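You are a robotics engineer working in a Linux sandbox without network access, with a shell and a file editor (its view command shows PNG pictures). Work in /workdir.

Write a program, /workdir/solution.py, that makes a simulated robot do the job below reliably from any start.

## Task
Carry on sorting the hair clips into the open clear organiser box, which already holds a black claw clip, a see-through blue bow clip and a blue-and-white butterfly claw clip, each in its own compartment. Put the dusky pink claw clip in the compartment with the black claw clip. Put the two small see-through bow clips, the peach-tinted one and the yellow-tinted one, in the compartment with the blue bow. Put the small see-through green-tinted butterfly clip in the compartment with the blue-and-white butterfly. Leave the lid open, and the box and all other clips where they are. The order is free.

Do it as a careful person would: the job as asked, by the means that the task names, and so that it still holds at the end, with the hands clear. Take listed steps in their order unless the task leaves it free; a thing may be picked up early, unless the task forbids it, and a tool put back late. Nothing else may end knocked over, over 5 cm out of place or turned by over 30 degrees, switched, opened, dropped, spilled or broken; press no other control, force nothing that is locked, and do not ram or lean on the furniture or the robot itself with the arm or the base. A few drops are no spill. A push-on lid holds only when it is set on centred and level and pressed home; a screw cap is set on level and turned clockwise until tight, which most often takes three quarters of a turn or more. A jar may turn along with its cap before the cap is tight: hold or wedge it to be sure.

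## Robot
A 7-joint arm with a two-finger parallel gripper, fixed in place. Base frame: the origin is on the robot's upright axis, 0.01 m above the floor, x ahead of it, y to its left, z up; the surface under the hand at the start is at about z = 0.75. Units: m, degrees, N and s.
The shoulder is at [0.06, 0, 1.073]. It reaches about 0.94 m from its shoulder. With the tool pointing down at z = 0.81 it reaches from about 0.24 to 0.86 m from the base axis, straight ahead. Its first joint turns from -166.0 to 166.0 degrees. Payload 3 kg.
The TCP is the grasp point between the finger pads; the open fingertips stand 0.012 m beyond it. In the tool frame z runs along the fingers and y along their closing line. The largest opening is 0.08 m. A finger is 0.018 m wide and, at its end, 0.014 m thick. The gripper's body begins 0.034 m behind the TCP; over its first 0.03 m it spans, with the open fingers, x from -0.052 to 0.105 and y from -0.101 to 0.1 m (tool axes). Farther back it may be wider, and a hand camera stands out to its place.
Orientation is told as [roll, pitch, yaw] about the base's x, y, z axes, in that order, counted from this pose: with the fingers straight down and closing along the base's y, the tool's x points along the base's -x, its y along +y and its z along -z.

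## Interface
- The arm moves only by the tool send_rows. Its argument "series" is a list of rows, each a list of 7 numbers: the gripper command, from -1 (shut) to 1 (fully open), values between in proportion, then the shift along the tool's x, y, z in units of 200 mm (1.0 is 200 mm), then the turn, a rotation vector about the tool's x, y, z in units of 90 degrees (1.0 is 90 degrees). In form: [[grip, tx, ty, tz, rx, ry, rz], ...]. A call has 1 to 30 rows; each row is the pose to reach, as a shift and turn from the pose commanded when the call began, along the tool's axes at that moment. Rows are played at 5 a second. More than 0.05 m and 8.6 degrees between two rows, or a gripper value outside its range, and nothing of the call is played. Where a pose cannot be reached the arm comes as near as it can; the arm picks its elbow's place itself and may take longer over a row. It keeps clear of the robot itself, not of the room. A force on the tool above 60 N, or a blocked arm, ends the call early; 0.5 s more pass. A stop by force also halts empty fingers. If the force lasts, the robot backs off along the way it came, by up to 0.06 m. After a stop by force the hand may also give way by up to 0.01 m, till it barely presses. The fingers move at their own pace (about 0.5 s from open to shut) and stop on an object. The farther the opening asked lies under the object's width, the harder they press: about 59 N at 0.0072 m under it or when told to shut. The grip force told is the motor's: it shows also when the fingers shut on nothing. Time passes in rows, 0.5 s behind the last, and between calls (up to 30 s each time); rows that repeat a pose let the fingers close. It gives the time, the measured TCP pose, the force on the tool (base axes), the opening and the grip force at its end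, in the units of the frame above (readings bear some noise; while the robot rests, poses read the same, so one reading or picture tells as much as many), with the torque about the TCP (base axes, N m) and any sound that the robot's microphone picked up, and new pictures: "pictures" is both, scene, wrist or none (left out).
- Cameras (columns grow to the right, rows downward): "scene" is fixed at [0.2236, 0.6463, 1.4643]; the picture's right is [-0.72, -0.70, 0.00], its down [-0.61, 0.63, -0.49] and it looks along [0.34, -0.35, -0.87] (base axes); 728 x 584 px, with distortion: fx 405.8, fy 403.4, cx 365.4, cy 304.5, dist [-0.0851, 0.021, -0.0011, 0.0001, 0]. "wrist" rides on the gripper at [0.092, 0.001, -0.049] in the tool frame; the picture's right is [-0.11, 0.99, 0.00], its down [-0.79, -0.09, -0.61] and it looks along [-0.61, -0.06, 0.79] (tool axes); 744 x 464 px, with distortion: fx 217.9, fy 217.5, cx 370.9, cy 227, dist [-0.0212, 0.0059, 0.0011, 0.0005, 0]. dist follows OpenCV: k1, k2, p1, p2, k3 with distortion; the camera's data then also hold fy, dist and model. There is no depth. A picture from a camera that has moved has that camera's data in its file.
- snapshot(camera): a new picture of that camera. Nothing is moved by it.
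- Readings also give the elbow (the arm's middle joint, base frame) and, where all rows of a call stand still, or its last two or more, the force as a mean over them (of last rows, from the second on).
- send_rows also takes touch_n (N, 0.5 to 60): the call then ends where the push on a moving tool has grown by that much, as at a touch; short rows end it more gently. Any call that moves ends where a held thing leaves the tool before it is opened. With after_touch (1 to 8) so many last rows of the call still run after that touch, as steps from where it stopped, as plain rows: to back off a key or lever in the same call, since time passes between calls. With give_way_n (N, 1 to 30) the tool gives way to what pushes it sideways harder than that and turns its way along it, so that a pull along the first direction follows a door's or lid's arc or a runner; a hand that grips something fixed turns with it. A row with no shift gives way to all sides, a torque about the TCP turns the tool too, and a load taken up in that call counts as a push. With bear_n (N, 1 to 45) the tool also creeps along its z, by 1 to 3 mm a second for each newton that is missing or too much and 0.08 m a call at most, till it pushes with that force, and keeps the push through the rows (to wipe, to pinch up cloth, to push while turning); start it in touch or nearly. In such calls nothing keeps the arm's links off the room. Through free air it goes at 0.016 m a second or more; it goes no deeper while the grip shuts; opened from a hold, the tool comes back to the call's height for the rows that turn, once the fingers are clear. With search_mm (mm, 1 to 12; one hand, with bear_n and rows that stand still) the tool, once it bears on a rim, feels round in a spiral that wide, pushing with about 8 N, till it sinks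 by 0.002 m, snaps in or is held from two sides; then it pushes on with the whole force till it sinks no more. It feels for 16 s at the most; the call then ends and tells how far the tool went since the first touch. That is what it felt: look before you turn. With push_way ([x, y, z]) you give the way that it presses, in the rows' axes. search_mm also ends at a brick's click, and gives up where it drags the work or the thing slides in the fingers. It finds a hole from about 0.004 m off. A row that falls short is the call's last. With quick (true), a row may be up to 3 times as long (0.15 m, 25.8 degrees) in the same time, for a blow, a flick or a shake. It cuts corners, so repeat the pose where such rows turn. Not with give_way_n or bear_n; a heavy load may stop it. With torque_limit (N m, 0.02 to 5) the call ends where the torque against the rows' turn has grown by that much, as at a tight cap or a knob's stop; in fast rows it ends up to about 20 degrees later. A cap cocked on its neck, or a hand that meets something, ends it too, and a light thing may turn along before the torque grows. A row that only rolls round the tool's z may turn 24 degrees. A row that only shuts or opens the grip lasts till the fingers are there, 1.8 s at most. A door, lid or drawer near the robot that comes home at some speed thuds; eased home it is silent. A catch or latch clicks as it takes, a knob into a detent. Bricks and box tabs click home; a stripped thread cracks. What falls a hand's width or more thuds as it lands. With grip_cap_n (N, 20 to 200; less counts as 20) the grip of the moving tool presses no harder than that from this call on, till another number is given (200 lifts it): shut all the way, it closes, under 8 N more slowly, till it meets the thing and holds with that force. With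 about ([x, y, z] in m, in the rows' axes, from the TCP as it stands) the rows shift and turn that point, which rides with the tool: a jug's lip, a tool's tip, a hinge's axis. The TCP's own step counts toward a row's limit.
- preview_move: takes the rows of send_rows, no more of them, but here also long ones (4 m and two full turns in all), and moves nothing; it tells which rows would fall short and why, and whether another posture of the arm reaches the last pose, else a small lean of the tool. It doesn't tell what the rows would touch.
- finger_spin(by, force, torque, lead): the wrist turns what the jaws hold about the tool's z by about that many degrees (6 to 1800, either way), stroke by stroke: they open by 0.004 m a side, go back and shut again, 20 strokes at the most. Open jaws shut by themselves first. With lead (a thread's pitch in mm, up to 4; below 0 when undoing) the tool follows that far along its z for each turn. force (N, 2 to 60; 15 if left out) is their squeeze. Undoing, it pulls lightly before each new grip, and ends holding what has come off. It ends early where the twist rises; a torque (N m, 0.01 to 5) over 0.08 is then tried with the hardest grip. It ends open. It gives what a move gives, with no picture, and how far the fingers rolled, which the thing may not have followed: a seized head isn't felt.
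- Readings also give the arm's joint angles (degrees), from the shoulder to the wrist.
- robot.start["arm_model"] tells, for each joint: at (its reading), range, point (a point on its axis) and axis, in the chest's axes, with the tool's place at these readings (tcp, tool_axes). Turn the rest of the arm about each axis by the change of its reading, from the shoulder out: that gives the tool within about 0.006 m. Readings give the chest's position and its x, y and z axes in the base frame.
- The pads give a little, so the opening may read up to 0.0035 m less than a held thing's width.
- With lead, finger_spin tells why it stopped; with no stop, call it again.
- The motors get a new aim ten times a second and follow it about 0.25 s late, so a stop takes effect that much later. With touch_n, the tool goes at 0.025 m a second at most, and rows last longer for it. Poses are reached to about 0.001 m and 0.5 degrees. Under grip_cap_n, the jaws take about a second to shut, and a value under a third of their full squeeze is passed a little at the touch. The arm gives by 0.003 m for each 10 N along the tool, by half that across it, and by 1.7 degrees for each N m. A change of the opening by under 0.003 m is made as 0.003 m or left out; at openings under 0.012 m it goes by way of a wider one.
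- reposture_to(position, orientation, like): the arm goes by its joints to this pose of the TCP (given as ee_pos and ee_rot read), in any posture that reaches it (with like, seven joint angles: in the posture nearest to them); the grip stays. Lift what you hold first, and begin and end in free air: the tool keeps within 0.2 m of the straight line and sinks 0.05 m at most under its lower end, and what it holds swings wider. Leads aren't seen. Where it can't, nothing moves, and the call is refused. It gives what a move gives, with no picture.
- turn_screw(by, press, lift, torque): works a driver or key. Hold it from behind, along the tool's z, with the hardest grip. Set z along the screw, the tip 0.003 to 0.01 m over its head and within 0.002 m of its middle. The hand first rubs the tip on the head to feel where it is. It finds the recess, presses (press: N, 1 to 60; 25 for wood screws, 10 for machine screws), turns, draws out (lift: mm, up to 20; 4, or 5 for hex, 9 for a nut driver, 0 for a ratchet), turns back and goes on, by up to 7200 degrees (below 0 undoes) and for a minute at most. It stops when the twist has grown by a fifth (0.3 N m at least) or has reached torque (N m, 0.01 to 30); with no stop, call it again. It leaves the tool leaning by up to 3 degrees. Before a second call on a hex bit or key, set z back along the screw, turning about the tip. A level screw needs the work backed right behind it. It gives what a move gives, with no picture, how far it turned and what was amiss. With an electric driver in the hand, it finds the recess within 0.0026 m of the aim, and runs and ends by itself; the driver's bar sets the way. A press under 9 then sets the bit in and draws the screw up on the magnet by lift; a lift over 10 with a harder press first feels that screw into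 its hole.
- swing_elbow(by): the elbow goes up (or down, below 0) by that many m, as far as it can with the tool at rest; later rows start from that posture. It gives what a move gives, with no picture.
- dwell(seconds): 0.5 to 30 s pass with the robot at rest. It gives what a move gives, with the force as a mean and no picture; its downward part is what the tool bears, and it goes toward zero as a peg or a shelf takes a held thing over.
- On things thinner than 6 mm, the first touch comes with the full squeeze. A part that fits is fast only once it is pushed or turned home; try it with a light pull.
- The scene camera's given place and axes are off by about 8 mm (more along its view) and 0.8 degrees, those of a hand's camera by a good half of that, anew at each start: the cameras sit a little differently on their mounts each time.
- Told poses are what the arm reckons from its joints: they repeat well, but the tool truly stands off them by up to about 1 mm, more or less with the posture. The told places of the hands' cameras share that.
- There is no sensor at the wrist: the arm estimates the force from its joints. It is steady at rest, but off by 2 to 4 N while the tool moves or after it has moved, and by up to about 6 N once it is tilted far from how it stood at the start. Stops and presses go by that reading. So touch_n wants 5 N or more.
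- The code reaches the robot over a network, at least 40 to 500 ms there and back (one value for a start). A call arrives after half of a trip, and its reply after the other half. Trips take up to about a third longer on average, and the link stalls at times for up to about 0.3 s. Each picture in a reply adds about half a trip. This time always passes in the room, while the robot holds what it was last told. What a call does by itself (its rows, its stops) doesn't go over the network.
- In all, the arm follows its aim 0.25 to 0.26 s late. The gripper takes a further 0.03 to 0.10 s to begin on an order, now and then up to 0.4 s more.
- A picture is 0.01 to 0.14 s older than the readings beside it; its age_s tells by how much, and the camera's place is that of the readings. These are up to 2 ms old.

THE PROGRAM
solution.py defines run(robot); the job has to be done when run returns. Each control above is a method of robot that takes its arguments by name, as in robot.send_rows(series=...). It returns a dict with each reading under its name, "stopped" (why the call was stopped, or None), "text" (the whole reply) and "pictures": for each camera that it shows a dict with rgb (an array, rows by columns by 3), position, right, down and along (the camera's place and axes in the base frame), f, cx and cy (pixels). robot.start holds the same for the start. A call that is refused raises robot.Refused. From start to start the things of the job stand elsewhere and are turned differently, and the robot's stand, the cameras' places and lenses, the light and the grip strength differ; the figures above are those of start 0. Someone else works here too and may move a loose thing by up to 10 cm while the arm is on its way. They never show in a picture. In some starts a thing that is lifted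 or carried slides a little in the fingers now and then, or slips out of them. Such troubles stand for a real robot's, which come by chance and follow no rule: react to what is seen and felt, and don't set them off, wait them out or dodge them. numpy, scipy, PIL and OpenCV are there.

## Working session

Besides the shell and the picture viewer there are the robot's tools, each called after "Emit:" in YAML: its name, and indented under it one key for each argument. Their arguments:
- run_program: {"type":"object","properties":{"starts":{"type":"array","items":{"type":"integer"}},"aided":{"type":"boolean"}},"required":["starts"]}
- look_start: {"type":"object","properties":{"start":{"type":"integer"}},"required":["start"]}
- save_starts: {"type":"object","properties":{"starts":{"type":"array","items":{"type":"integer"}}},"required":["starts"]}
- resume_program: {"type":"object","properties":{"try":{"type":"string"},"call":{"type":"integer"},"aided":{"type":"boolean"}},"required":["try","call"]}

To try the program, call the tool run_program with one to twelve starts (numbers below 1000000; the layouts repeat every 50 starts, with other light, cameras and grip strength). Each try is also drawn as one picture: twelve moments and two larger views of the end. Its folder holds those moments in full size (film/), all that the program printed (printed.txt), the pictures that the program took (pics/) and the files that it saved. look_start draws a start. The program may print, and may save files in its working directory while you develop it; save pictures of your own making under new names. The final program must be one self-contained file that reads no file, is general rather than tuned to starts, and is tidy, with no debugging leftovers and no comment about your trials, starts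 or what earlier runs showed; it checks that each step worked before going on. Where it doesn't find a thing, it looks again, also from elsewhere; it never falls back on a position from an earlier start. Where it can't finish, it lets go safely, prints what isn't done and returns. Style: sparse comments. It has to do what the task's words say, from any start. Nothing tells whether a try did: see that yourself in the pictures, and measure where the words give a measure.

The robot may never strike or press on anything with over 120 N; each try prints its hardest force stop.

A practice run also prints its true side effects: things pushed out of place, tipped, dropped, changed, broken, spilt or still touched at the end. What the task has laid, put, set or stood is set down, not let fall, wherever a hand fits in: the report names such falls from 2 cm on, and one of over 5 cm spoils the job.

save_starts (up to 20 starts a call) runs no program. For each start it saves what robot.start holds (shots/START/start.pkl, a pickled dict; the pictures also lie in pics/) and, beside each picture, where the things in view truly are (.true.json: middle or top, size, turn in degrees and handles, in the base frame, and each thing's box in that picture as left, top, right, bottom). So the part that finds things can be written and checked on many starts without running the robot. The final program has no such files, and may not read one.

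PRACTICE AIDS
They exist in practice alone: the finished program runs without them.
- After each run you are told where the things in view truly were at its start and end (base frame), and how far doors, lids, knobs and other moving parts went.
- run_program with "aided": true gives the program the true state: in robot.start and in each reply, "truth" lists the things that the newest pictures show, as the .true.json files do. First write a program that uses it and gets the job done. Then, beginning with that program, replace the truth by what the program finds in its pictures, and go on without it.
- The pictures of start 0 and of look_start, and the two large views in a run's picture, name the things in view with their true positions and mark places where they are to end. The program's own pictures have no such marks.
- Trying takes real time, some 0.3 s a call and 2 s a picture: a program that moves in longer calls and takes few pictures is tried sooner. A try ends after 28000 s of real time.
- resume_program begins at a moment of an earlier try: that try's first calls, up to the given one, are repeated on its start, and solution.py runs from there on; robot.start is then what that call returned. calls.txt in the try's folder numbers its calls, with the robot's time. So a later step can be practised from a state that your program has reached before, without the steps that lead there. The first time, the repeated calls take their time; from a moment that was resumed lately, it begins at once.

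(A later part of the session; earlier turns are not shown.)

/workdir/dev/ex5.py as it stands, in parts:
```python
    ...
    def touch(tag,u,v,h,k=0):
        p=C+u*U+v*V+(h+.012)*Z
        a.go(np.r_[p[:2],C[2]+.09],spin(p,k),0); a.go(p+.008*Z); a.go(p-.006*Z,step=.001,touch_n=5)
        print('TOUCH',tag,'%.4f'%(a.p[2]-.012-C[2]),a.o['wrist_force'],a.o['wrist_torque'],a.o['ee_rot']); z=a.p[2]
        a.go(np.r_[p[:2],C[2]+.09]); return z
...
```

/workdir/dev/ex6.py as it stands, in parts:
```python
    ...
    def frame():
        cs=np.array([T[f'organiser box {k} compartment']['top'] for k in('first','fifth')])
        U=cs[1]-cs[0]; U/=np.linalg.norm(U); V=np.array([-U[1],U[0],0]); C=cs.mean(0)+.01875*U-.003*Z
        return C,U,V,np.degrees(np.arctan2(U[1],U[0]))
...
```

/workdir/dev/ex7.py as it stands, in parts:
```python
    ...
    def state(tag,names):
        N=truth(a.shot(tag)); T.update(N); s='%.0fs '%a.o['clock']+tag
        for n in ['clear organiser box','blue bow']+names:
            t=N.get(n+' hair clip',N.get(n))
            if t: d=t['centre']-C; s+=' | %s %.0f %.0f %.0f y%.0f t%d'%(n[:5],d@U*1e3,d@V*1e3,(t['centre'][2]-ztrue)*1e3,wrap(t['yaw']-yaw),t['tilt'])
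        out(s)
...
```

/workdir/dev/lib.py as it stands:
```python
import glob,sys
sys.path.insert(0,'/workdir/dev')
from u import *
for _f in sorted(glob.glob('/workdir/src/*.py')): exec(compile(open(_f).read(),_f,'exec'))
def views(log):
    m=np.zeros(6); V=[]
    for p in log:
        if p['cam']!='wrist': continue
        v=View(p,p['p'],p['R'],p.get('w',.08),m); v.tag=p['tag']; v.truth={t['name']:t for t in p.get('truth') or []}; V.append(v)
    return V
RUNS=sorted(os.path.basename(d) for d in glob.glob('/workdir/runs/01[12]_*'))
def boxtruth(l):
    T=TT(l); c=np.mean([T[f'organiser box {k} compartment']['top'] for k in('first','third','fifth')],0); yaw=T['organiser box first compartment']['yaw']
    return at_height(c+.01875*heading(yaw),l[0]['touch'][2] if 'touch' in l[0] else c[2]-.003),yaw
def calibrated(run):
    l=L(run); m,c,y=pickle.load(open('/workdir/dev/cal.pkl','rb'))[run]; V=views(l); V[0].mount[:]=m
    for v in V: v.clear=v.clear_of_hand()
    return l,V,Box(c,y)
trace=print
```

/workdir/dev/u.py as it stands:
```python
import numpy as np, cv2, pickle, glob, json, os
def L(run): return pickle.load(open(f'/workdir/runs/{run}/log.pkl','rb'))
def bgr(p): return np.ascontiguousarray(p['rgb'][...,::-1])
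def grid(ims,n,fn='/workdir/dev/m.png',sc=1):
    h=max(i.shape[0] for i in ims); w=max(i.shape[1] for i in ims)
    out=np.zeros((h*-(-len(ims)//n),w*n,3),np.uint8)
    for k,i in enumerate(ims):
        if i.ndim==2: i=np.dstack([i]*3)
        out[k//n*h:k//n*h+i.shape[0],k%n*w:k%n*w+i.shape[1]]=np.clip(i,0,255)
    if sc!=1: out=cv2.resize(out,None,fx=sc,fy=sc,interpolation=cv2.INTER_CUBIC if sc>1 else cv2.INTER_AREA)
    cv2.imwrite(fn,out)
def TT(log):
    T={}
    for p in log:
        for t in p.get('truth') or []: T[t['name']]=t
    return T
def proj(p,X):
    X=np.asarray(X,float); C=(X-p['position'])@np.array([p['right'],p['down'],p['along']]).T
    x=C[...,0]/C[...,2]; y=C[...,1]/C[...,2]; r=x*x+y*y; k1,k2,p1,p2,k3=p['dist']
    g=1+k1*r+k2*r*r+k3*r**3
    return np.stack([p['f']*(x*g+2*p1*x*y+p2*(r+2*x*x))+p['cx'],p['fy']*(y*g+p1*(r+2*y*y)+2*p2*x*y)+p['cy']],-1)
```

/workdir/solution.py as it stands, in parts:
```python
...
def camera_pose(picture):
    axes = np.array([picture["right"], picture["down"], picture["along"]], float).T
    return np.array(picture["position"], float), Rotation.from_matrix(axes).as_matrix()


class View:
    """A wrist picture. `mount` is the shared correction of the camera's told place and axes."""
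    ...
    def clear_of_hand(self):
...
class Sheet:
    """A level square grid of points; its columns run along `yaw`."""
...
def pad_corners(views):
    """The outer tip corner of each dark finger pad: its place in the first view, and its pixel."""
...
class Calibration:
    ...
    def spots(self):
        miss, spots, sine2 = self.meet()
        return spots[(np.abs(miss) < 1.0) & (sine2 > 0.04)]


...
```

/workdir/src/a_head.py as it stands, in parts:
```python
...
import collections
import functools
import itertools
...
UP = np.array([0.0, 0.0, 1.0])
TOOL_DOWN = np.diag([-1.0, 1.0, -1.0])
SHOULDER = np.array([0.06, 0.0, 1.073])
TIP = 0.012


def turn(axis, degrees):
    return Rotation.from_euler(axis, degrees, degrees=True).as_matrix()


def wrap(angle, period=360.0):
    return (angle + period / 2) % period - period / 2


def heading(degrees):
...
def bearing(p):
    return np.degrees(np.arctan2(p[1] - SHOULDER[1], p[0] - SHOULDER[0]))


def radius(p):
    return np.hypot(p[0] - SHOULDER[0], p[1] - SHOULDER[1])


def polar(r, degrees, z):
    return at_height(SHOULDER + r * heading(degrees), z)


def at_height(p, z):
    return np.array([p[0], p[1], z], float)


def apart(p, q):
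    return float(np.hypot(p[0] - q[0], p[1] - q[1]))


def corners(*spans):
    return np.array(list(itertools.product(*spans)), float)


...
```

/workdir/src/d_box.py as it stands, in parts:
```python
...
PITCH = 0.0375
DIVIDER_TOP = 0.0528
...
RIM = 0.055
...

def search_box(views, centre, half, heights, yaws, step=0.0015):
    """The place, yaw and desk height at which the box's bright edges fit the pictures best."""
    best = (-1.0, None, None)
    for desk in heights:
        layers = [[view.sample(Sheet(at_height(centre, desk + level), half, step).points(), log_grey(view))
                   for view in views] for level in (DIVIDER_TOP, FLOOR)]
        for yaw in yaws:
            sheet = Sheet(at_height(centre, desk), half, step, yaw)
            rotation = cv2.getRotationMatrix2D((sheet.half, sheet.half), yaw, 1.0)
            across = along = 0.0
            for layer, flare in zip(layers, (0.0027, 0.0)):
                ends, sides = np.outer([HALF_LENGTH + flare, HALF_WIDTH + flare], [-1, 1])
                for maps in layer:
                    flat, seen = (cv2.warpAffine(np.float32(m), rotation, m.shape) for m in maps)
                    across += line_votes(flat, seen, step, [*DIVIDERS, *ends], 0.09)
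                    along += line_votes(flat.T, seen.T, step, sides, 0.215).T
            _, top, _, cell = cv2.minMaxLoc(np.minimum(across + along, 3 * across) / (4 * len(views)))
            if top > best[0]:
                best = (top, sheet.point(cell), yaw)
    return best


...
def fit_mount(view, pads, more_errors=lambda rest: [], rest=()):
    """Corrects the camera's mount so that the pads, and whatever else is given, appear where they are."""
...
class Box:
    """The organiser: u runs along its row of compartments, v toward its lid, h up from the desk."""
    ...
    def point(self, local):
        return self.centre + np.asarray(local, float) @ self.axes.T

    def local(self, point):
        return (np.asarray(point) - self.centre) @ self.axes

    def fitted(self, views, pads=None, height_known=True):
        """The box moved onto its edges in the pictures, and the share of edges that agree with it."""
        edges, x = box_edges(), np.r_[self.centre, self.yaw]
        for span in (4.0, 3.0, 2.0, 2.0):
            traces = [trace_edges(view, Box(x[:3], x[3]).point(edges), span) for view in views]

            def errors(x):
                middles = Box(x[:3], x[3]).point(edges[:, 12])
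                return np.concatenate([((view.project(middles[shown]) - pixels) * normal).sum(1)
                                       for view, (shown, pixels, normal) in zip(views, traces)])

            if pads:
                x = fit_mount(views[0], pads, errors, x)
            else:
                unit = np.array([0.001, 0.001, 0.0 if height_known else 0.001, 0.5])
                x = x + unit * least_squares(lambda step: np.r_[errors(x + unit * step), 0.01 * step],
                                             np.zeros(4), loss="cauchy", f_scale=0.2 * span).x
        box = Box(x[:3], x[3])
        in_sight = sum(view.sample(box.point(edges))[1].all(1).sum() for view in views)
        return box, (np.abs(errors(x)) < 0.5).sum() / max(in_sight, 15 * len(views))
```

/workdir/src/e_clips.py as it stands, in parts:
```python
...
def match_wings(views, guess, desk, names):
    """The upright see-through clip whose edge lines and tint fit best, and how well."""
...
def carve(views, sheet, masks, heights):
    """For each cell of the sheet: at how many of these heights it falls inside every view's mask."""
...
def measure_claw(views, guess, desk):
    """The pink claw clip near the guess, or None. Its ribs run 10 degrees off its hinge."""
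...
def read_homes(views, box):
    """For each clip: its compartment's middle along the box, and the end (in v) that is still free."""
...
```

```bash
cd /workdir && cat > src/c_arm.py <<'EOF'

# ---------------------------------------------------------------- the arm

class Setback(Exception):
    """A step did not work; it may be tried again."""


class GiveUp(Exception):
    pass


def tool_axes(p, spin, lean):
    """Spin 0 has the camera on the base's side; a lean points the fingers away from the base."""
    return turn("z", bearing(p)) @ turn("y", -lean) @ turn("z", spin) @ TOOL_DOWN


def stretch(p, lean):
    """Distance from the shoulder to the wrist."""
    sin, cos = np.sin(np.radians(lean)), np.cos(np.radians(lean))
    return np.hypot(radius(p) - 0.207 * sin - 0.088 * cos, p[2] + 0.207 * cos - 0.088 * sin - SHOULDER[2])


def least_lean(p):
    leans = np.arange(0.0, 46.0)
    return leans[np.maximum(stretch(p, leans), 0.714).argmin()]


def within_reach(p, lean, limit=0.714):
    places = [polar(r, bearing(p), p[2]) for r in np.arange(radius(p), 0.0, -0.001)]
    return next((place for place in places if stretch(place, lean) <= limit), places[-1])


class Arm:
    def __init__(self, robot):
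        self.robot = robot
        self.calls_left = 600
        self.opening = 0.08
        self.mount = np.zeros(6)
        self.read(robot.start)
        place, axes = camera_pose(robot.start["pictures"]["wrist"])
        self.camera_place, self.camera_axes = (place - self.tcp) @ self.axes, self.axes.T @ axes

    def read(self, reply):
        self.width = reply["width"]
        self.stopped = reply.get("stopped")
        self.set_pose(np.array(reply["ee_pos"], float), turn("xyz", reply["ee_rot"]) @ TOOL_DOWN)

    def set_pose(self, tcp, axes):
        self.tcp, self.axes = tcp, axes
        rest = turn("z", -bearing(tcp)) @ axes @ TOOL_DOWN
        self.lean = np.degrees(np.arctan2(-rest[0, 2], rest[2, 2]))
        rest = turn("y", self.lean) @ rest
        self.spin = 45 + wrap(np.degrees(np.arctan2(rest[1, 0], rest[0, 0])) - 45)

    def holding(self):
        return self.opening == 0 and self.width > 0.004

    def send(self, poses, **options):
        self.calls_left -= 1
        if self.calls_left == 0:
            raise GiveUp("too many tries")
        rows = [np.r_[self.opening / 0.04 - 1, (p - self.tcp) @ self.axes / 0.2,
                      Rotation.from_matrix(self.axes.T @ axes).as_rotvec(degrees=True) / 90].tolist()
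                for p, axes in poses]
        self.read(self.robot.send_rows(series=rows, **options))

    def path(self, goal, spin, lean, step):
        """Poses on a line, or on an arc round the base if the swing is wide. Long rolls come first."""
        swing, tilt = abs(bearing(goal) - bearing(self.tcp)), abs(lean - self.lean)
        count = int(max(np.linalg.norm(goal - self.tcp) / step, (swing + tilt) / 3.0)) + 1
        rolls = int(max(0.0, abs(spin - self.spin) + swing + tilt - 7.2 * count) / 22)
        roll = 22 * np.sign(spin - self.spin)
        poses = [(self.tcp, self.axes @ turn("z", -roll * (k + 1))) for k in range(rolls)]
        rolled = self.spin + roll * rolls
        count = max(count, int((abs(spin - rolled) + swing + tilt) / 7.2) + 1)
        if swing > 40:
            ends = [(radius(p), bearing(p), p[2]) for p in (self.tcp, goal)]
            places = [polar(*state) for state in np.linspace(*ends, count + 1)]
        else:
            places = np.linspace(self.tcp, goal, count + 1)
        angles = np.linspace((rolled, self.lean), (spin, lean), count + 1)
        return poses + [(p, tool_axes(p, *pair)) for p, pair in zip(places[1:], angles[1:])]

    def move(self, goal, spin=None, lean=None, step=0.04, **options):
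        spin = self.spin if spin is None else spin
        lean = least_lean(goal) if lean is None else lean
        for _ in range(5):
            poses = self.path(goal, spin, lean, step)
            self.send(poses[:30], **options)
            if self.stopped or len(poses) <= 30:
                break
        if self.stopped and not options:
            raise Setback(self.stopped)

    def feel(self, goal, spin, lean, step=0.002):
        """Goes slowly toward the goal, as far as the first touch."""
        self.move(goal, spin, lean, step, touch_n=5.5)

    def rise(self, z, step=0.02):
        if z > self.tcp[2]:
            self.move(at_height(self.tcp, z), self.spin, self.lean, step)

    def jaws(self, opening):
        self.opening = float(np.clip(opening, 0.0, 0.08))
        self.send([(self.tcp, self.axes)] * (3 if opening else 6), grip_cap_n=20)

    def look(self):
        picture = self.robot.snapshot(camera="wrist")["pictures"]["wrist"]
        place, axes = camera_pose(picture)
        axes = axes @ self.camera_axes.T
        self.set_pose(place - axes @ self.camera_place, axes)
        return View(picture, self.tcp, self.axes, self.width, self.mount)

    def look_from(self, place, spin):
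        self.move(within_reach(place, 25), spin)
        return self.look()

EOF
cat > src/f_plan.py <<'EOF'

# ---------------------------------------------------------------- room for the hand

Grasp = collections.namedtuple("Grasp", "tcp spin lean opening square")


def clutter(views, sheet, desk):
    """The cells that are not seen to be bare desk."""
    masks = []
    for patch in (Patch(view, sheet) for view in views):
        busy = patch.busy > max(0.016, 3 * np.median(patch.busy[patch.seen]))
        masks.append(busy | (patch.light < -0.5) | (np.abs(patch.red) > 0.1) | ~patch.seen)
    return carve(views, sheet, masks, desk + np.array([0.003, 0.009, 0.015, 0.021])) > 0


def hand_points(opening):
    """Points on the low parts of the hand, other than the fingertips, in the tool frame."""
    return np.vstack([corners((-0.011, 0.011), np.linspace(-1, 1, 5) * (opening / 2 + 0.0265), [-0.021]),
                      corners((-0.022, 0.022), np.linspace(-0.102, 0.102, 21), [-0.034]),
                      corners(np.linspace(0.03, 0.115, 9), (-0.024, 0.024), [-0.034])])


def grasp_options(clip, desk):
    """Ways to take the clip, with a price for each. Only a square grasp fits into the box."""
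    claw = clip.name == CLAW
    aim = at_height(clip.middle, desk + TIP + (CLAW_GRIP if claw else 0.0))
    lean = least_lean(aim)
    aim = within_reach(aim, lean, 0.7195)
    square = wrap(clip.yaw - bearing(aim) + (90 if claw else 0))
    for spin in [180.0, *(square + np.arange(-360, 361, 15))]:
        axes = tool_axes(aim, spin, lean)
        if not -95 <= spin <= 190 or abs(axes[2, 1]) > (0.2 if claw else 0.07):
            continue
        askew = abs(wrap(spin - square, 180))
        fits = askew < 1 and lean < 8
        width = 0.038 if claw else 0.026 if askew < 1 else 0.035
        for room, price in ((0.014, 0), (0.006, 20)):
            tips = corners((-0.009, 0.009), np.array([-1, 1]) * ((width + room) / 2 + 0.014), [TIP])
            tcp = aim - UP * ((tips @ axes[2]).min() + TIP)
            price += 300 * abs(axes[2, 1]) + (0 if fits else 50 if askew % 89 < 2 else 100)
            yield price, Grasp(tcp, spin, lean, width + room, fits)


def choose_grasp(clip, box, things, failed):
    others = things[np.linalg.norm((things - clip.middle)[:, :2], axis=1) > (0.031 if clip.name == CLAW else 0.024)]
    choices = []
    for price, grasp in grasp_options(clip, box.centre[2]):
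        axes = tool_axes(grasp.tcp, grasp.spin, grasp.lean)
        hand = grasp.tcp + hand_points(grasp.opening) @ axes.T
        heights = box.local(hand)[:, 2]
        if heights.min() < 0.018 or (box.gap(hand)[heights < RIM + 0.004] < 0.004).any():
            continue
        x, y, _ = np.abs((others - grasp.tcp) @ tool_axes(grasp.tcp, grasp.spin, 0)).T
        price += ((x < 0.011) & (y < grasp.opening / 2 + 0.015)).sum() * (0.2 if clip.name == CLAW else 4)
        price += 120 * sum(apart(grasp.tcp, old.tcp) < 0.008 and abs(wrap(grasp.spin - old.spin, 180)) < 10
                           for old in failed)
        choices.append((price + abs(grasp.spin - 60) / 100, grasp))
    if not choices:
        raise Setback("no room for the hand at the " + clip.name)
    trace("grasp", [(round(p), round(g.spin), g.lean, g.opening, g.square) for p, g in sorted(choices, key=lambda c: c[0])[:2]])
    return min(choices, key=lambda choice: choice[0])[1]


def open_place(near, box, sheet, taken):
    """A place on bare desk close by, where the upright hand has room all round."""
    points = sheet.points()
    room = ndimage.distance_transform_edt(np.pad(~taken, 1))[1:-1, 1:-1] * sheet.step
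    radii = np.linalg.norm((points - SHOULDER)[..., :2], axis=-1)
    lacks = (10 * np.maximum(0.05 - room, 0) + 3 * np.maximum(0.125 - box.gap(points), 0)
             + 10 * np.maximum(np.abs(radii - 0.61) - 0.165, 0))
    cost = lacks + np.linalg.norm(points - near, axis=-1) + (room < 0.03)
    return points.reshape(-1, 3)[cost.argmin()]


def release_offset(width, height, lean):
    """How far toward an end of its compartment the fingers may stand with their tips at that height."""
    depth = RIM - height
    finger = np.interp(depth, (0.018, 0.033), (0.015, 0.0264))
    return 0.044 - (width + 0.003) / 2 - finger - np.sin(np.radians(lean)) * max(depth - TIP, 0)

EOF
cat > src/g_job.py <<'EOF'

# ---------------------------------------------------------------- the job

Lead = collections.namedtuple("Lead", "place solid sure")


class Job:
    def __init__(self, robot):
        self.arm = Arm(robot)
        self.left = [*WINGS, CLAW]
        self.box = self.homes = self.taken_from = None
        self.failed_grasps = []

    def level(self, place, height):
        return at_height(place, self.box.centre[2] + height)

    def find_box(self):
        first = bearing(self.arm.tcp)
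        for distance, swings, least in ((0.62, (0, -35, 35, 70, -70), 0.55),
                                        (0.56, (-87, -52, -17, 17, 52, 87), 0.45),
                                        (0.68, (105, 75, 50, 25, 0, -25, -50, -75, -105), 0.45)):
            for swing in swings:
                way = np.clip(first + swing, -150, 150)
                view = self.arm.look_from(polar(distance, way, 1.0), 0)
                centre, yaw = search_box([view], polar(distance + 0.1, way, 0), 0.4, DESK_HEIGHTS[2:7:2],
                                         way - 90 + np.arange(-54, 55, 3))
                box, share = Box(centre, yaw).settled([view], height_known=False)
                trace("sweep", swing, box.centre, box.yaw, share)
                if share > least and self.measure_box(box):
                    return
        raise GiveUp("the box was not found")

    def measure_box(self, rough):
        """Looks from four sides, which also tells how the camera really sits on the hand."""
        arm = self.arm
        above = at_height(rough.centre, DESK_HEIGHTS.mean() + 0.14)
        views = [arm.look_from(above - 0.03 * tool_axes(above, spin, 0)[:, 0], spin) for spin in (-90, 0, 90, 180)]
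        for _ in range(2):
            pads = pad_corners(views)
            fit_mount(views[0], pads)
        for view in views:
            view.clear = view.clear_of_hand()
        box = Box(*search_box(views, rough.centre, 0.2, DESK_HEIGHTS, rough.yaw + np.arange(-3, 4, 1.5)))
        box, share = box.fitted(views, pads)[0].settled(views)[0].fitted(views, pads)
        homes = read_homes(views, box)
        trace("box", box.centre, box.yaw, share, arm.mount)
        if share < 0.55 or not homes:
            arm.mount[:] = 0
            return False
        self.box, self.homes = box, homes
        return True

    def leads_in(self, views):
        leads = []
        for likeness, solid, place in sorted((spot for view in views for spot in spots(view, self.box.centre[2])),
                                             key=lambda spot: 2 * max(apart(spot[2], self.box.centre), 0.42) - spot[0]):
            on_desk = self.box.gap(place) > 0.008 and self.box.local(place)[1] < 0.18
            in_range = 0.3 < radius(place) < 0.94 and apart(place, self.box.centre) < 0.58
            if likeness > 0.25 and on_desk and in_range and all(apart(place, lead.place) > 0.022 for lead in leads):
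                leads.append(Lead(place, solid, likeness > 0.5))
                trace("lead", likeness, solid, place)
        return leads

    def survey(self, stations):
        way = bearing(self.box.centre)
        return self.leads_in([self.arm.look_from(self.level(polar(distance, way + swing, 0), 0.19), spin)
                              for distance, swing, spin in stations])

    def look_around(self, place):
        views = []
        for spin in self.two_sides():
            above = self.level(place, 0.17) + 0.03 * tool_axes(place, spin, 0)[:, 0]
            views.append(self.arm.look_from(above, spin))
        return [lead._replace(sure=False) for lead in self.leads_in(views) if apart(lead.place, place) < 0.2]

    def two_sides(self):
        return (90, -90) if self.arm.spin > 0 else (-90, 90)

    def inspect(self, lead):
        """The clip that lies at the lead, or None, and the pictures of it."""
        views = [self.arm.look_from(self.level(lead.place, HOVER), spin) for spin in self.two_sides()]
        if lead.solid:
            return measure_claw(views, lead.place, self.box.centre[2]), views
        clip, likeness = match_wings(views, lead.place, self.box.centre[2], [n for n in self.left if n != CLAW])
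        trace("inspect", lead.place, clip.name, likeness)
        return clip if likeness > 0.27 else None, views

    def pick(self, clip, grasp):
        arm, pose = self.arm, (grasp.spin, grasp.lean)
        arm.opening = grasp.opening
        self.failed_grasps.append(grasp)
        arm.move(self.level(grasp.tcp, HOVER), *pose)
        arm.move(grasp.tcp + 0.026 * UP, *pose, step=0.015)
        if clip.name == CLAW:
            arm.feel(grasp.tcp, *pose)
        else:
            arm.feel(grasp.tcp - 0.006 * UP, *pose)
            arm.rise(arm.tcp[2] + 0.0007)
        trace("down", clip.name, arm.tcp - grasp.tcp)
        if arm.tcp[2] > grasp.tcp[2] + 0.005:
            raise Setback("the fingers met something on the way down")
        arm.jaws(0)
        trace("shut", clip.name, arm.width, peek=clip.name)
        if not arm.holding():
            raise Setback("the fingers shut on nothing")
        self.taken_from = grasp
        arm.rise(grasp.tcp[2] + CARRY, step=0.01)
        self.check_hold()
        self.failed_grasps.pop()

    def check_hold(self):
        if not self.arm.holding():
            raise Setback("the clip has slipped out")

    def carry(self, goal, spin, lean=None):
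        """Keeps low and passes in front of the box, so that nothing can fall into a wrong compartment."""
        start, end = self.box.local(self.arm.tcp), self.box.local(goal)
        if start[1] > FRONT + 0.005:
            self.arm.move(self.box.point([start[0] * 1.1, FRONT, start[2]]), step=0.03)
        if end[1] > FRONT + 0.005:
            self.arm.move(self.box.point([end[0] * 1.1, FRONT, end[2]]), spin, step=0.03)
        self.arm.move(goal, spin, lean, step=0.03)
        self.check_hold()

    def set_down(self, grasp):
        arm, pose = self.arm, (grasp.spin, grasp.lean)
        arm.feel(grasp.tcp - 0.004 * UP, *pose)
        trace("set down", arm.tcp - grasp.tcp, arm.width)
        arm.jaws(arm.width + 0.01)
        arm.rise(self.box.centre[2] + HOVER)

    def shift(self, grasp, place):
        goal = grasp._replace(tcp=at_height(place, grasp.tcp[2]), lean=min(grasp.lean, 25))
        self.arm.move(goal.tcp + CARRY * UP, goal.spin, goal.lean, step=0.015)
        self.set_down(goal)

    def refit_box(self):
        view = self.arm.look()
        box, share = self.box.fitted([view])
        trace("refit", self.box.local(box.centre), box.yaw - self.box.yaw, share)
        if share < 0.4:
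            views = [self.arm.look_from(self.box.point([0, FRONT / 2, 0.16]), spin) for spin in (0, 90)]
            found = search_box(views, box.centre, 0.25, box.centre[2:], box.yaw + np.arange(-30, 31, 1.5))
            box, share = Box(*found).settled(views)
            if share < 0.45:
                raise Setback("the box is not where it was")
        self.box = box

    def release_height(self, name):
        """How far above the desk the fingertips let go: just over what already lies in the compartment."""
        if name.endswith("bow"):
            return 0.02 if sum(other.endswith("bow") for other in self.left) == 2 else 0.029
        return 0.034 if name == CLAW else 0.038

    def put_in(self, name):
        arm, (middle, end), height = self.arm, self.homes[name], self.release_height(name)
        grip = TIP + (CLAW_GRIP if name == CLAW else 0.0)
        over = RIM + grip + 0.008
        lowest = self.box.point([middle, 0, height + TIP])
        spin, lean = 90 + wrap(self.box.yaw - bearing(lowest) - 90, 180), least_lean(lowest)
        along = end * min(release_offset(arm.width, height, lean), 0.013)
        self.carry(self.box.point([middle, FRONT, grip + CARRY]), spin)
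        arm.rise(self.box.centre[2] + over)
        arm.move(self.box.point([middle, along, over]), spin, lean, step=0.03)
        self.refit_box()
        spin = 90 + wrap(self.box.yaw - bearing(self.box.point([middle, along, 0])) - 90, 180)
        for aside in (0.0, 0.003, -0.003, 0.006, -0.006):
            arm.move(self.box.point([middle + aside, along, over]), spin, lean, step=0.01)
            self.check_hold()
            arm.feel(self.box.point([middle + aside, along, height + TIP]), spin, lean)
            trace("lowered", name, self.box.local(arm.tcp) - [middle, 0, TIP], arm.width, arm.stopped, peek=name)
            if self.box.local(arm.tcp)[2] - grip < DIVIDER_TOP - (0.02 if name == CLAW else 0.01):
                break
            arm.rise(self.box.centre[2] + over)
        else:
            raise Setback("the clip does not go in")
        arm.jaws(arm.width + 0.0033)
        arm.rise(self.box.centre[2] + HOVER, step=0.01)
        arm.opening = 0.08
        arm.look_from(self.box.point([middle - 0.04, 0, 0.11]), spin)
        trace("placed", name, peek=name)

    def follow(self, lead):
        """Deals with one lead, and returns the leads that come of it."""
        clip, views = self.inspect(lead)
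        if clip is None:
            return self.look_around(lead.place) if lead.sure else []
        sheet = Sheet(self.level(clip.middle, WING_HEIGHT), 0.2, 0.002)
        taken = clutter(views, sheet, self.box.centre[2])
        grasp = choose_grasp(clip, self.box, sheet.points()[taken], self.failed_grasps)
        self.pick(clip, grasp)
        if not grasp.square:
            place = open_place(clip.middle, self.box, sheet, taken)
            self.shift(grasp, place)
            return [Lead(place, lead.solid, True)]
        self.put_in(clip.name)
        self.left.remove(clip.name)
        return []

    def free_hand(self):
        """Puts back what is still held, and lifts the open hand clear."""
        if self.arm.holding():
            with contextlib.suppress(Setback):
                self.arm.rise(self.box.centre[2] + HOVER + 0.005)
                self.carry(self.taken_from.tcp + CARRY * UP, self.taken_from.spin, self.taken_from.lean)
                self.set_down(self.taken_from)
        with contextlib.suppress(Setback):
            self.arm.rise(self.box.centre[2] + HOVER)
        self.arm.opening = 0.08

    def do(self):
        self.find_box()
        for stations in SURVEYS:
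            leads = self.survey(stations)
            for _ in range(24):
                leads = [lead for lead in leads if any((name == CLAW) == lead.solid for name in self.left)]
                if not leads:
                    break
                lead = leads.pop(int(np.argmin([lead.solid for lead in leads])))
                try:
                    leads = self.follow(lead) + leads
                except Setback as setback:
                    print("Trying again:", setback)
                    self.free_hand()
                    leads.insert(0, Lead(self.arm.tcp, lead.solid, True))
            if not self.left:
                return


def run(robot):
    job = Job(robot)
    try:
        job.do()
    except (GiveUp, Setback, robot.Refused) as reason:
        print("Stopping:", reason)
    if job.box:
        job.free_hand()
        job.arm.rise(job.box.centre[2] + 0.2)
    for name in job.left:
        print(f"Not done: the {name} clip is not in its compartment.")
EOF
python3 - <<'EOF'
s=open('src/a_head.py').read()
s=s.replace("import functools","import contextlib\nimport functools")
s=s.replace("TIP = 0.012\n","""TIP = 0.012
DESK_HEIGHTS = np.arange(0.742, 0.78, 0.004)
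HOVER = 0.085
CARRY = 0.038
CLAW_GRIP = 0.014
FRONT = -0.11
# Where to look for clips from: distance from the shoulder's axis, swing from the box, spin of the hand.
SURVEYS = [[(0.5, -22, 90), (0.52, 3, 90), (0.55, 28, 90), (0.76, 30, 90), (0.76, 12, 90)],
           [(0.78, 18, -90), (0.76, 36, -90), (0.56, 36, -90), (0.58, 16, -90), (0.42, 20, -90), (0.48, -8, -90)],
           [(0.48, -30, 0), (0.42, 0, 0), (0.44, 30, 0), (0.62, 36, 0), (0.62, 12, 0), (0.78, 14, 0), (0.78, 32, 0)]]
""")
open('src/a_head.py','w').write(s)
s=open('src/d_box.py').read()
s=s.replace("step=0.0015):","step=0.002):").replace("    return best\n","    return best[1:]\n")
s=s.replace('''    def fitted(self''','''    def gap(self, points):
        """Level distance from the box and its open lid."""
        beyond = np.maximum(np.abs(self.local(points)[..., :2] - [0, 0.062]) - [0.119, 0.118], 0)
        return np.linalg.norm(beyond, axis=-1)

    def settled(self, views, height_known=True):
        """Like `fitted`, but the box may also be one compartment further along."""
        boxes = [Box(self.point([shift, 0, 0]), self.yaw) for shift in (0, -PITCH, PITCH)]
        return max((box.fitted(views, None, height_known) for box in boxes), key=lambda fit: fit[1])

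    def fitted(self''')
open('src/d_box.py','w').write(s)
EOF
cat > dev/tail.py <<'EOF'

import pickle, time, traceback
_S={}
def _fmt(x):
    if isinstance(x,np.ndarray): return '['+' '.join('%.4f'%v for v in x.ravel())+']'
    if isinstance(x,(float,np.floating)): return '%.4g'%x
    if isinstance(x,(list,tuple)): return '('+' '.join(map(_fmt,x))+')'
    return str(x)[:90]
def trace(*a,peek=None):
    job=_S.get('job'); s='%4.0f p%d '%(_S.get('clock',0),len(_S['log']))+' '.join(map(_fmt,a))
    if peek and _S['aided']:
        o=_S['robot'].snapshot(camera='wrist'); _keep(o,job.arm,'peek '+a[0]); T={t['name']:t for t in o['truth']}; b=job.box
        t=T.get(peek+' hair clip')
        if t and a[0]!='placed': s+=' | inhand %s y%.0f t%d'%(np.round((t['centre']-job.arm.tcp)@job.arm.axes*1e3),wrap(t['yaw']-bearing(job.arm.tcp)-job.arm.spin,90),t['tilt'])
        if a[0] in('placed','lowered'):
            for n in ['clear organiser box','blue bow',peek]:
                t=T.get(n+' hair clip',T.get(n))
                if t: s+=' | %s %.0f %.0f %.0f y%.0f t%d'%(n[:5],*b.local(t['centre'])*1e3,wrap(t['yaw']-b.yaw),t['tilt'])
    print(s,file=open('state.txt','a'))
def _keep(o,arm,tag):
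    pic=dict(o['pictures']['wrist']); place,axes=camera_pose(pic); axes=axes@arm.camera_axes.T
    pic.update(tag=tag,truth=o.get('truth'),p=place-axes@arm.camera_place,R=axes,cam='wrist',w=arm.width); _S['log'].append(pic)
class _Proxy:
    def __init__(s,r): s.r=r; s.start=r.start; s.Refused=r.Refused; s.end=time.time()+1500
    def check(s):
        if time.time()>s.end: raise RuntimeError('time budget')
    def snapshot(s,**k):
        s.check(); o=s.r.snapshot(**k); _keep(o,_S['job'].arm,[f.name for f in traceback.extract_stack() if f.name not in('look','look_from','snapshot','<listcomp>')][-1]); return {'pictures':o['pictures']}
    def send_rows(s,**k):
        s.check(); o=s.r.send_rows(**k); _S['clock']=o['clock']
        print('%.1f'%o['clock'],len(k['series']),o['ee_pos'],o['width'],o['wrist_force'],o['joint angles'],o['stopped'],o.get('sound'),file=open('moves.txt','a'))
        return o
_run=run; _init=Job.__init__
def _i(s,r): _init(s,r); _S['job']=s
Job.__init__=_i
def run(robot):
    _S.update(log=[],robot=robot,aided='truth' in robot.start)
    try: _run(_Proxy(robot))
    finally:
        j=_S['job']; pickle.dump(_S['log'],open('log.pkl','wb')); pickle.dump((j.arm.mount,j.box and j.box.centre,j.box and j.box.yaw),open('cal.pkl','wb'))
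EOF
cat > build.sh <<'EOF'
#!/bin/bash
# ./build.sh dev [extra.py] | final
cd /workdir
if [ "$1" = final ]; then cat src/*.py | grep -v '^ *trace(' > solution.py; else cat src/*.py dev/tail.py $2 > solution.py; fi
python3 -c "import solution" && wc -l solution.py; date
EOF
chmod +x build.sh; ./build.sh dev
```

```text
965 solution.py
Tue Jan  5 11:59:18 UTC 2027
```

Emit:
run_program:
  starts: [3,13,12]
  aided: true

```text
start 3: the program ran to its end; ended at 161 s after 113 calls; force stops 0; side effects: green butterfly hair clip was let fall 3 cm into its place; picture: runs/013_start3/film.png
truly, at the start (base frame, m): pink claw hair clip middle [0.678, 0.3, 0.761], turned -27.0 degrees; organiser box first compartment top [0.748, 0.238, 0.757], turned -92.0 degrees; peach bow hair clip middle [0.616, 0.243, 0.761], turned -9.0 degrees; organiser box third compartment top [0.746, 0.163, 0.757], turned -92.0 degrees; green butterfly hair clip middle [0.459, 0.206, 0.761], turned 113.0 degrees; organiser box fifth compartment top [0.743, 0.088, 0.757], turned -92.0 degrees; yellow bow hair clip middle [0.493, 0.276, 0.761], turned 133.0 degrees; silver bow hair clip middle [0.517, 0.001, 0.761], turned -19.0 degrees; cream spotted bow hair clip middle [0.526, 0.066, 0.763], turned 2.0 degrees; pink bear hair clip middle [0.551, 0.099, 0.762], turned -87.0 degrees; long pale pink hair clip middle [0.572, 0.08, 0.761], turned 3.0 degrees; lilac flower hair clip middle [0.601, 0.08, 0.767], turned 14.0 degrees; white plush rabbit middle [0.581, -0.094, 0.771]; pink flat hair clip jaw middle [0.611, 0.007, 0.766], turned to -0.0 degrees (shut 0.0, open 26.0); blue star hair clip middle [0.588, 0.106, 0.761], turned -98.0 degrees; pink flat hair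 clip middle [0.605, 0.011, 0.761], turned 140.0 degrees
truly, at the end (base frame, m): pink claw hair clip middle [0.735, 0.236, 0.764], turned -8.0 degrees; organiser box first compartment top [0.748, 0.238, 0.757], turned -92.0 degrees; peach bow hair clip middle [0.74, 0.162, 0.765], turned 78.0 degrees; organiser box third compartment top [0.746, 0.163, 0.757], turned -92.0 degrees; yellow bow hair clip middle [0.726, 0.161, 0.765], turned 78.0 degrees; pink claw hair clip jaw middle [0.735, 0.239, 0.777], turned to -0.0 degrees (shut 0.0, open 52.0); black claw hair clip jaw middle [0.772, 0.237, 0.772], turned to -0.0 degrees (shut 0.0, open 52.0); black claw hair clip middle [0.77, 0.237, 0.763], turned -93.0 degrees; blue bow hair clip middle [0.764, 0.164, 0.77], turned -100.0 degrees; blue bow hair clip jaw middle [0.767, 0.166, 0.765], turned to -0.0 degrees (shut 0.0, open 24.0); clear organiser box middle [0.742, 0.144, 0.782], turned -92.0 degrees; yellow box handle middle [0.825, 0.141, 0.786], turned to 0.3 degrees (shut 0.0, open 90.0); organiser box lid middle [0.849, 0.141, 0.786], turned to 194.0 degrees (shut 0.0, open 194.0); clear shell hair clip middle [0.636, 0.404, 0.761], turned -96.0 degrees; blue butterfly claw hair clip jaw middle [0.758, 0.087, 0.781], turned to -0.0 degrees (shut 0.0, open 52.0); frosted flat hair clip jaw middle [0.646, 0.134, 0.76], turned to -0.0 degrees (shut 0.0, open 26.0)
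truly, parts that move: pink flat hair clip jaw turns from 0 (shut) to 26 (open) degrees: -0 at the start, -0 to -0 on the way, -0 at the end; blue butterfly claw hair clip jaw turns from 0 (shut) to 52 (open) degrees: -0 at the start, -0 to -0 on the way, -0 at the end; pink plush hair clip jaw turns from 0 (shut) to 24 (open) degrees: -0 at the start, -0 to -0 on the way, -0 at the end; blue flat hair clip jaw turns from 0 (shut) to 26 (open) degrees: -0 at the start, -0 to -0 on the way, -0 at the end; yellow box handle turns from 0 (shut) to 90 (open) degrees: 0.3 at the start, 0.3 to 0.3 on the way, 0.3 at the end; organiser box lid turns from 0 (shut) to 194 (open) degrees: 194 at the start, 194 to 194 on the way, 194 at the end; frosted flat hair clip jaw turns from 0 (shut) to 26 (open) degrees: -0 at the start, -0 to -0 on the way, -0 at the end; black claw hair clip jaw turns from 0 (shut) to 52 (open) degrees: -0 at the start, -0 to -0 on the way, -0 at the end

start 13: the program ran to its end; ended at 342 s after 239 calls; force stops 0; side effects: green butterfly hair clip was let fall 3 cm into its place; yellow bow hair clip was let fall 4 cm into its place; picture: runs/013_start13/film.png
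truly, at the start (base frame, m): pink claw hair clip middle [0.614, 0.496, 0.774], turned -18.0 degrees; organiser box first compartment top [0.73, 0.409, 0.771], turned -77.0 degrees; peach bow hair clip middle [0.525, 0.404, 0.774], turned 2.0 degrees; organiser box third compartment top [0.747, 0.336, 0.771], turned -77.0 degrees; green butterfly hair clip middle [0.618, 0.627, 0.774], turned 116.0 degrees; organiser box fifth compartment top [0.764, 0.263, 0.771], turned -77.0 degrees; yellow bow hair clip middle [0.62, 0.711, 0.774], turned -125.0 degrees; cream spotted bow hair clip middle [0.522, 0.237, 0.777], turned 5.0 degrees; silver bow hair clip middle [0.513, 0.207, 0.775], turned -34.0 degrees; pink bear hair clip middle [0.545, 0.271, 0.776], turned -82.0 degrees; cream spotted bow hair clip jaw middle [0.518, 0.238, 0.77], turned to -0.0 degrees (shut 0.0, open 24.0); long pale pink hair clip middle [0.567, 0.254, 0.774], turned 8.0 degrees; black flat hair clip jaw middle [0.589, 0.306, 0.779], turned to -0.0 degrees (shut 0.0, open 26.0); blue star hair clip middle [0.58, 0.282, 0.775], turned -93.0 degrees; black flat hair clip middle [0.594, 0.299, 0.776], turned -33.0 degrees; lilac flower hair clip middle [0.596, 0.256, 0.781], turned 18.0 degrees
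truly, at the end (base frame, m): pink claw hair clip middle [0.719, 0.404, 0.777], turned 7.0 degrees; organiser box first compartment top [0.73, 0.409, 0.771], turned -77.0 degrees; peach bow hair clip middle [0.731, 0.333, 0.777], turned -93.0 degrees; organiser box third compartment top [0.747, 0.336, 0.771], turned -77.0 degrees; green butterfly hair clip middle [0.734, 0.258, 0.777], turned 67.0 degrees; organiser box fifth compartment top [0.764, 0.263, 0.771], turned -77.0 degrees; yellow bow hair clip middle [0.533, 0.591, 0.775], turned -93.0 degrees; pink plush hair clip jaw middle [0.68, 0.107, 0.801], turned to -0.0 degrees (shut 0.0, open 24.0); white plush rabbit middle [0.591, 0.081, 0.784]; pink plush hair clip middle [0.684, 0.108, 0.798], turned 9.0 degrees; pink flat hair clip jaw middle [0.583, 0.16, 0.78], turned to -0.0 degrees (shut 0.0, open 26.0); white plush rabbit hair clip middle [0.592, 0.08, 0.773], turned -15.0 degrees; blue flat hair clip jaw middle [0.577, 0.154, 0.773], turned to -0.0 degrees (shut 0.0, open 26.0); pink flat hair clip middle [0.577, 0.165, 0.774], turned 133.0 degrees; pink plush middle [0.686, 0.118, 0.781]; blue flat hair clip middle [0.569, 0.157, 0.769], turned 156.0 degrees
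truly, parts that move: cream spotted bow hair clip jaw turns from 0 (shut) to 24 (open) degrees: -0 at the start, -0 to -0 on the way, -0 at the end; black flat hair clip jaw turns from 0 (shut) to 26 (open) degrees: -0 at the start, -0 to -0 on the way, -0 at the end; pink claw hair clip jaw turns from 0 (shut) to 52 (open) degrees: -0 at the start, -0 to -0 on the way, -0 at the end; clear shell hair clip jaw turns from 0 (shut) to 24 (open) degrees: -0 at the start, -0 to -0 on the way, -0 at the end; pink bear hair clip jaw turns from 0 (shut) to 24 (open) degrees: -0 at the start, -0 to -0 on the way, -0 at the end; blue star hair clip jaw turns from 0 (shut) to 24 (open) degrees: -0 at the start, -0 to -0 on the way, -0 at the end; pink plush hair clip jaw turns from 0 (shut) to 24 (open) degrees: -0 at the start, -0 to -0 on the way, -0 at the end; pink flat hair clip jaw turns from 0 (shut) to 26 (open) degrees: -0 at the start, -0 to -0 on the way, -0 at the end
Trying again: the fingers shut on nothing
Trying again: stopped in row 4: the held thing left the tool; the commanded pose is now the measured one
Not done: the yellow bow clip is not in its compartment.

start 12: the program ran to its end; ended at 156 s after 113 calls; force stops 0; side effects: none; picture: runs/013_start12/film.png
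truly, at the start (base frame, m): pink claw hair clip middle [0.672, 0.34, 0.757], turned -16.0 degrees; organiser box first compartment top [0.772, 0.239, 0.754], turned -93.0 degrees; peach bow hair clip middle [0.581, 0.409, 0.757], turned 19.0 degrees; green butterfly hair clip middle [0.692, 0.471, 0.757], turned -93.0 degrees; organiser box fifth compartment top [0.765, 0.089, 0.754], turned -93.0 degrees; yellow bow hair clip middle [0.59, 0.351, 0.757], turned 168.0 degrees; white plush rabbit middle [0.58, -0.041, 0.767]; pink plush hair clip jaw middle [0.671, -0.03, 0.784], turned to -0.0 degrees (shut 0.0, open 24.0); pink plush hair clip middle [0.675, -0.029, 0.78], turned 0.0 degrees; pink flat hair clip jaw middle [0.588, 0.047, 0.762], turned to -0.0 degrees (shut 0.0, open 26.0); pink flat hair clip middle [0.582, 0.043, 0.757], turned -151.0 degrees; blue flat hair clip middle [0.587, 0.033, 0.752], turned -129.0 degrees; blue flat hair clip jaw middle [0.592, 0.039, 0.756], turned to -0.0 degrees (shut 0.0, open 26.0); pink plush middle [0.679, -0.019, 0.764]; silver bow hair clip middle [0.551, 0.101, 0.758], turned -20.0 degrees; cotton bud tub lid middle [0.647, -0.427, 0.836], turned -139.0 degrees
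truly, at the end (base frame, m): pink claw hair clip middle [0.763, 0.24, 0.766], turned -7.0 degrees; organiser box first compartment top [0.771, 0.24, 0.754], turned -93.0 degrees; peach bow hair clip middle [0.761, 0.167, 0.761], turned 90.0 degrees; organiser box third compartment top [0.768, 0.165, 0.754], turned -93.0 degrees; organiser box fifth compartment top [0.764, 0.09, 0.754], turned -93.0 degrees; yellow bow hair clip middle [0.747, 0.167, 0.761], turned 89.0 degrees; pink claw hair clip jaw middle [0.757, 0.241, 0.778], turned to -0.0 degrees (shut 0.0, open 52.0); black claw hair clip jaw middle [0.795, 0.238, 0.768], turned to -0.0 degrees (shut 0.0, open 52.0); black claw hair clip middle [0.793, 0.239, 0.759], turned -94.0 degrees; blue bow hair clip middle [0.786, 0.165, 0.766], turned -100.0 degrees; blue bow hair clip jaw middle [0.788, 0.168, 0.761], turned to -0.0 degrees (shut 0.0, open 24.0); clear organiser box middle [0.764, 0.146, 0.778], turned -93.0 degrees; yellow bow hair clip jaw middle [0.747, 0.167, 0.755], turned to -0.0 degrees (shut 0.0, open 24.0); yellow box handle middle [0.846, 0.142, 0.782], turned to 0.4 degrees (shut 0.0, open 90.0); organiser box lid middle [0.871, 0.141, 0.782], turned to 194.0 degrees (shut 0.0, open 194.0); frosted flat hair clip jaw middle [0.66, 0.175, 0.756], turned to -0.0 degrees (shut 0.0, open 26.0)
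truly, parts that move: pink plush hair clip jaw turns from 0 (shut) to 24 (open) degrees: -0 at the start, -0 to -0 on the way, -0 at the end; pink flat hair clip jaw turns from 0 (shut) to 26 (open) degrees: -0 at the start, -0 to -0 on the way, -0 at the end; blue flat hair clip jaw turns from 0 (shut) to 26 (open) degrees: -0 at the start, -0 to -0 on the way, -0 at the end; pink basket right handle turns from 0 (shut) to 100 (open) degrees: -0 at the start, -0 to -0 on the way, -0 at the end; blue butterfly claw hair clip jaw turns from 0 (shut) to 52 (open) degrees: -0 at the start, -0 to -0 on the way, -0 at the end; yellow box handle turns from 0 (shut) to 90 (open) degrees: 0.3 at the start, 0.3 to 0.4 on the way, 0.4 at the end; organiser box lid turns from 0 (shut) to 194 (open) degrees: 194 at the start, 194 to 194 on the way, 194 at the end; black claw hair clip jaw turns from 0 (shut) to 52 (open) degrees: -0 at the start, -0 to -0 on the way, -0 at the end
```

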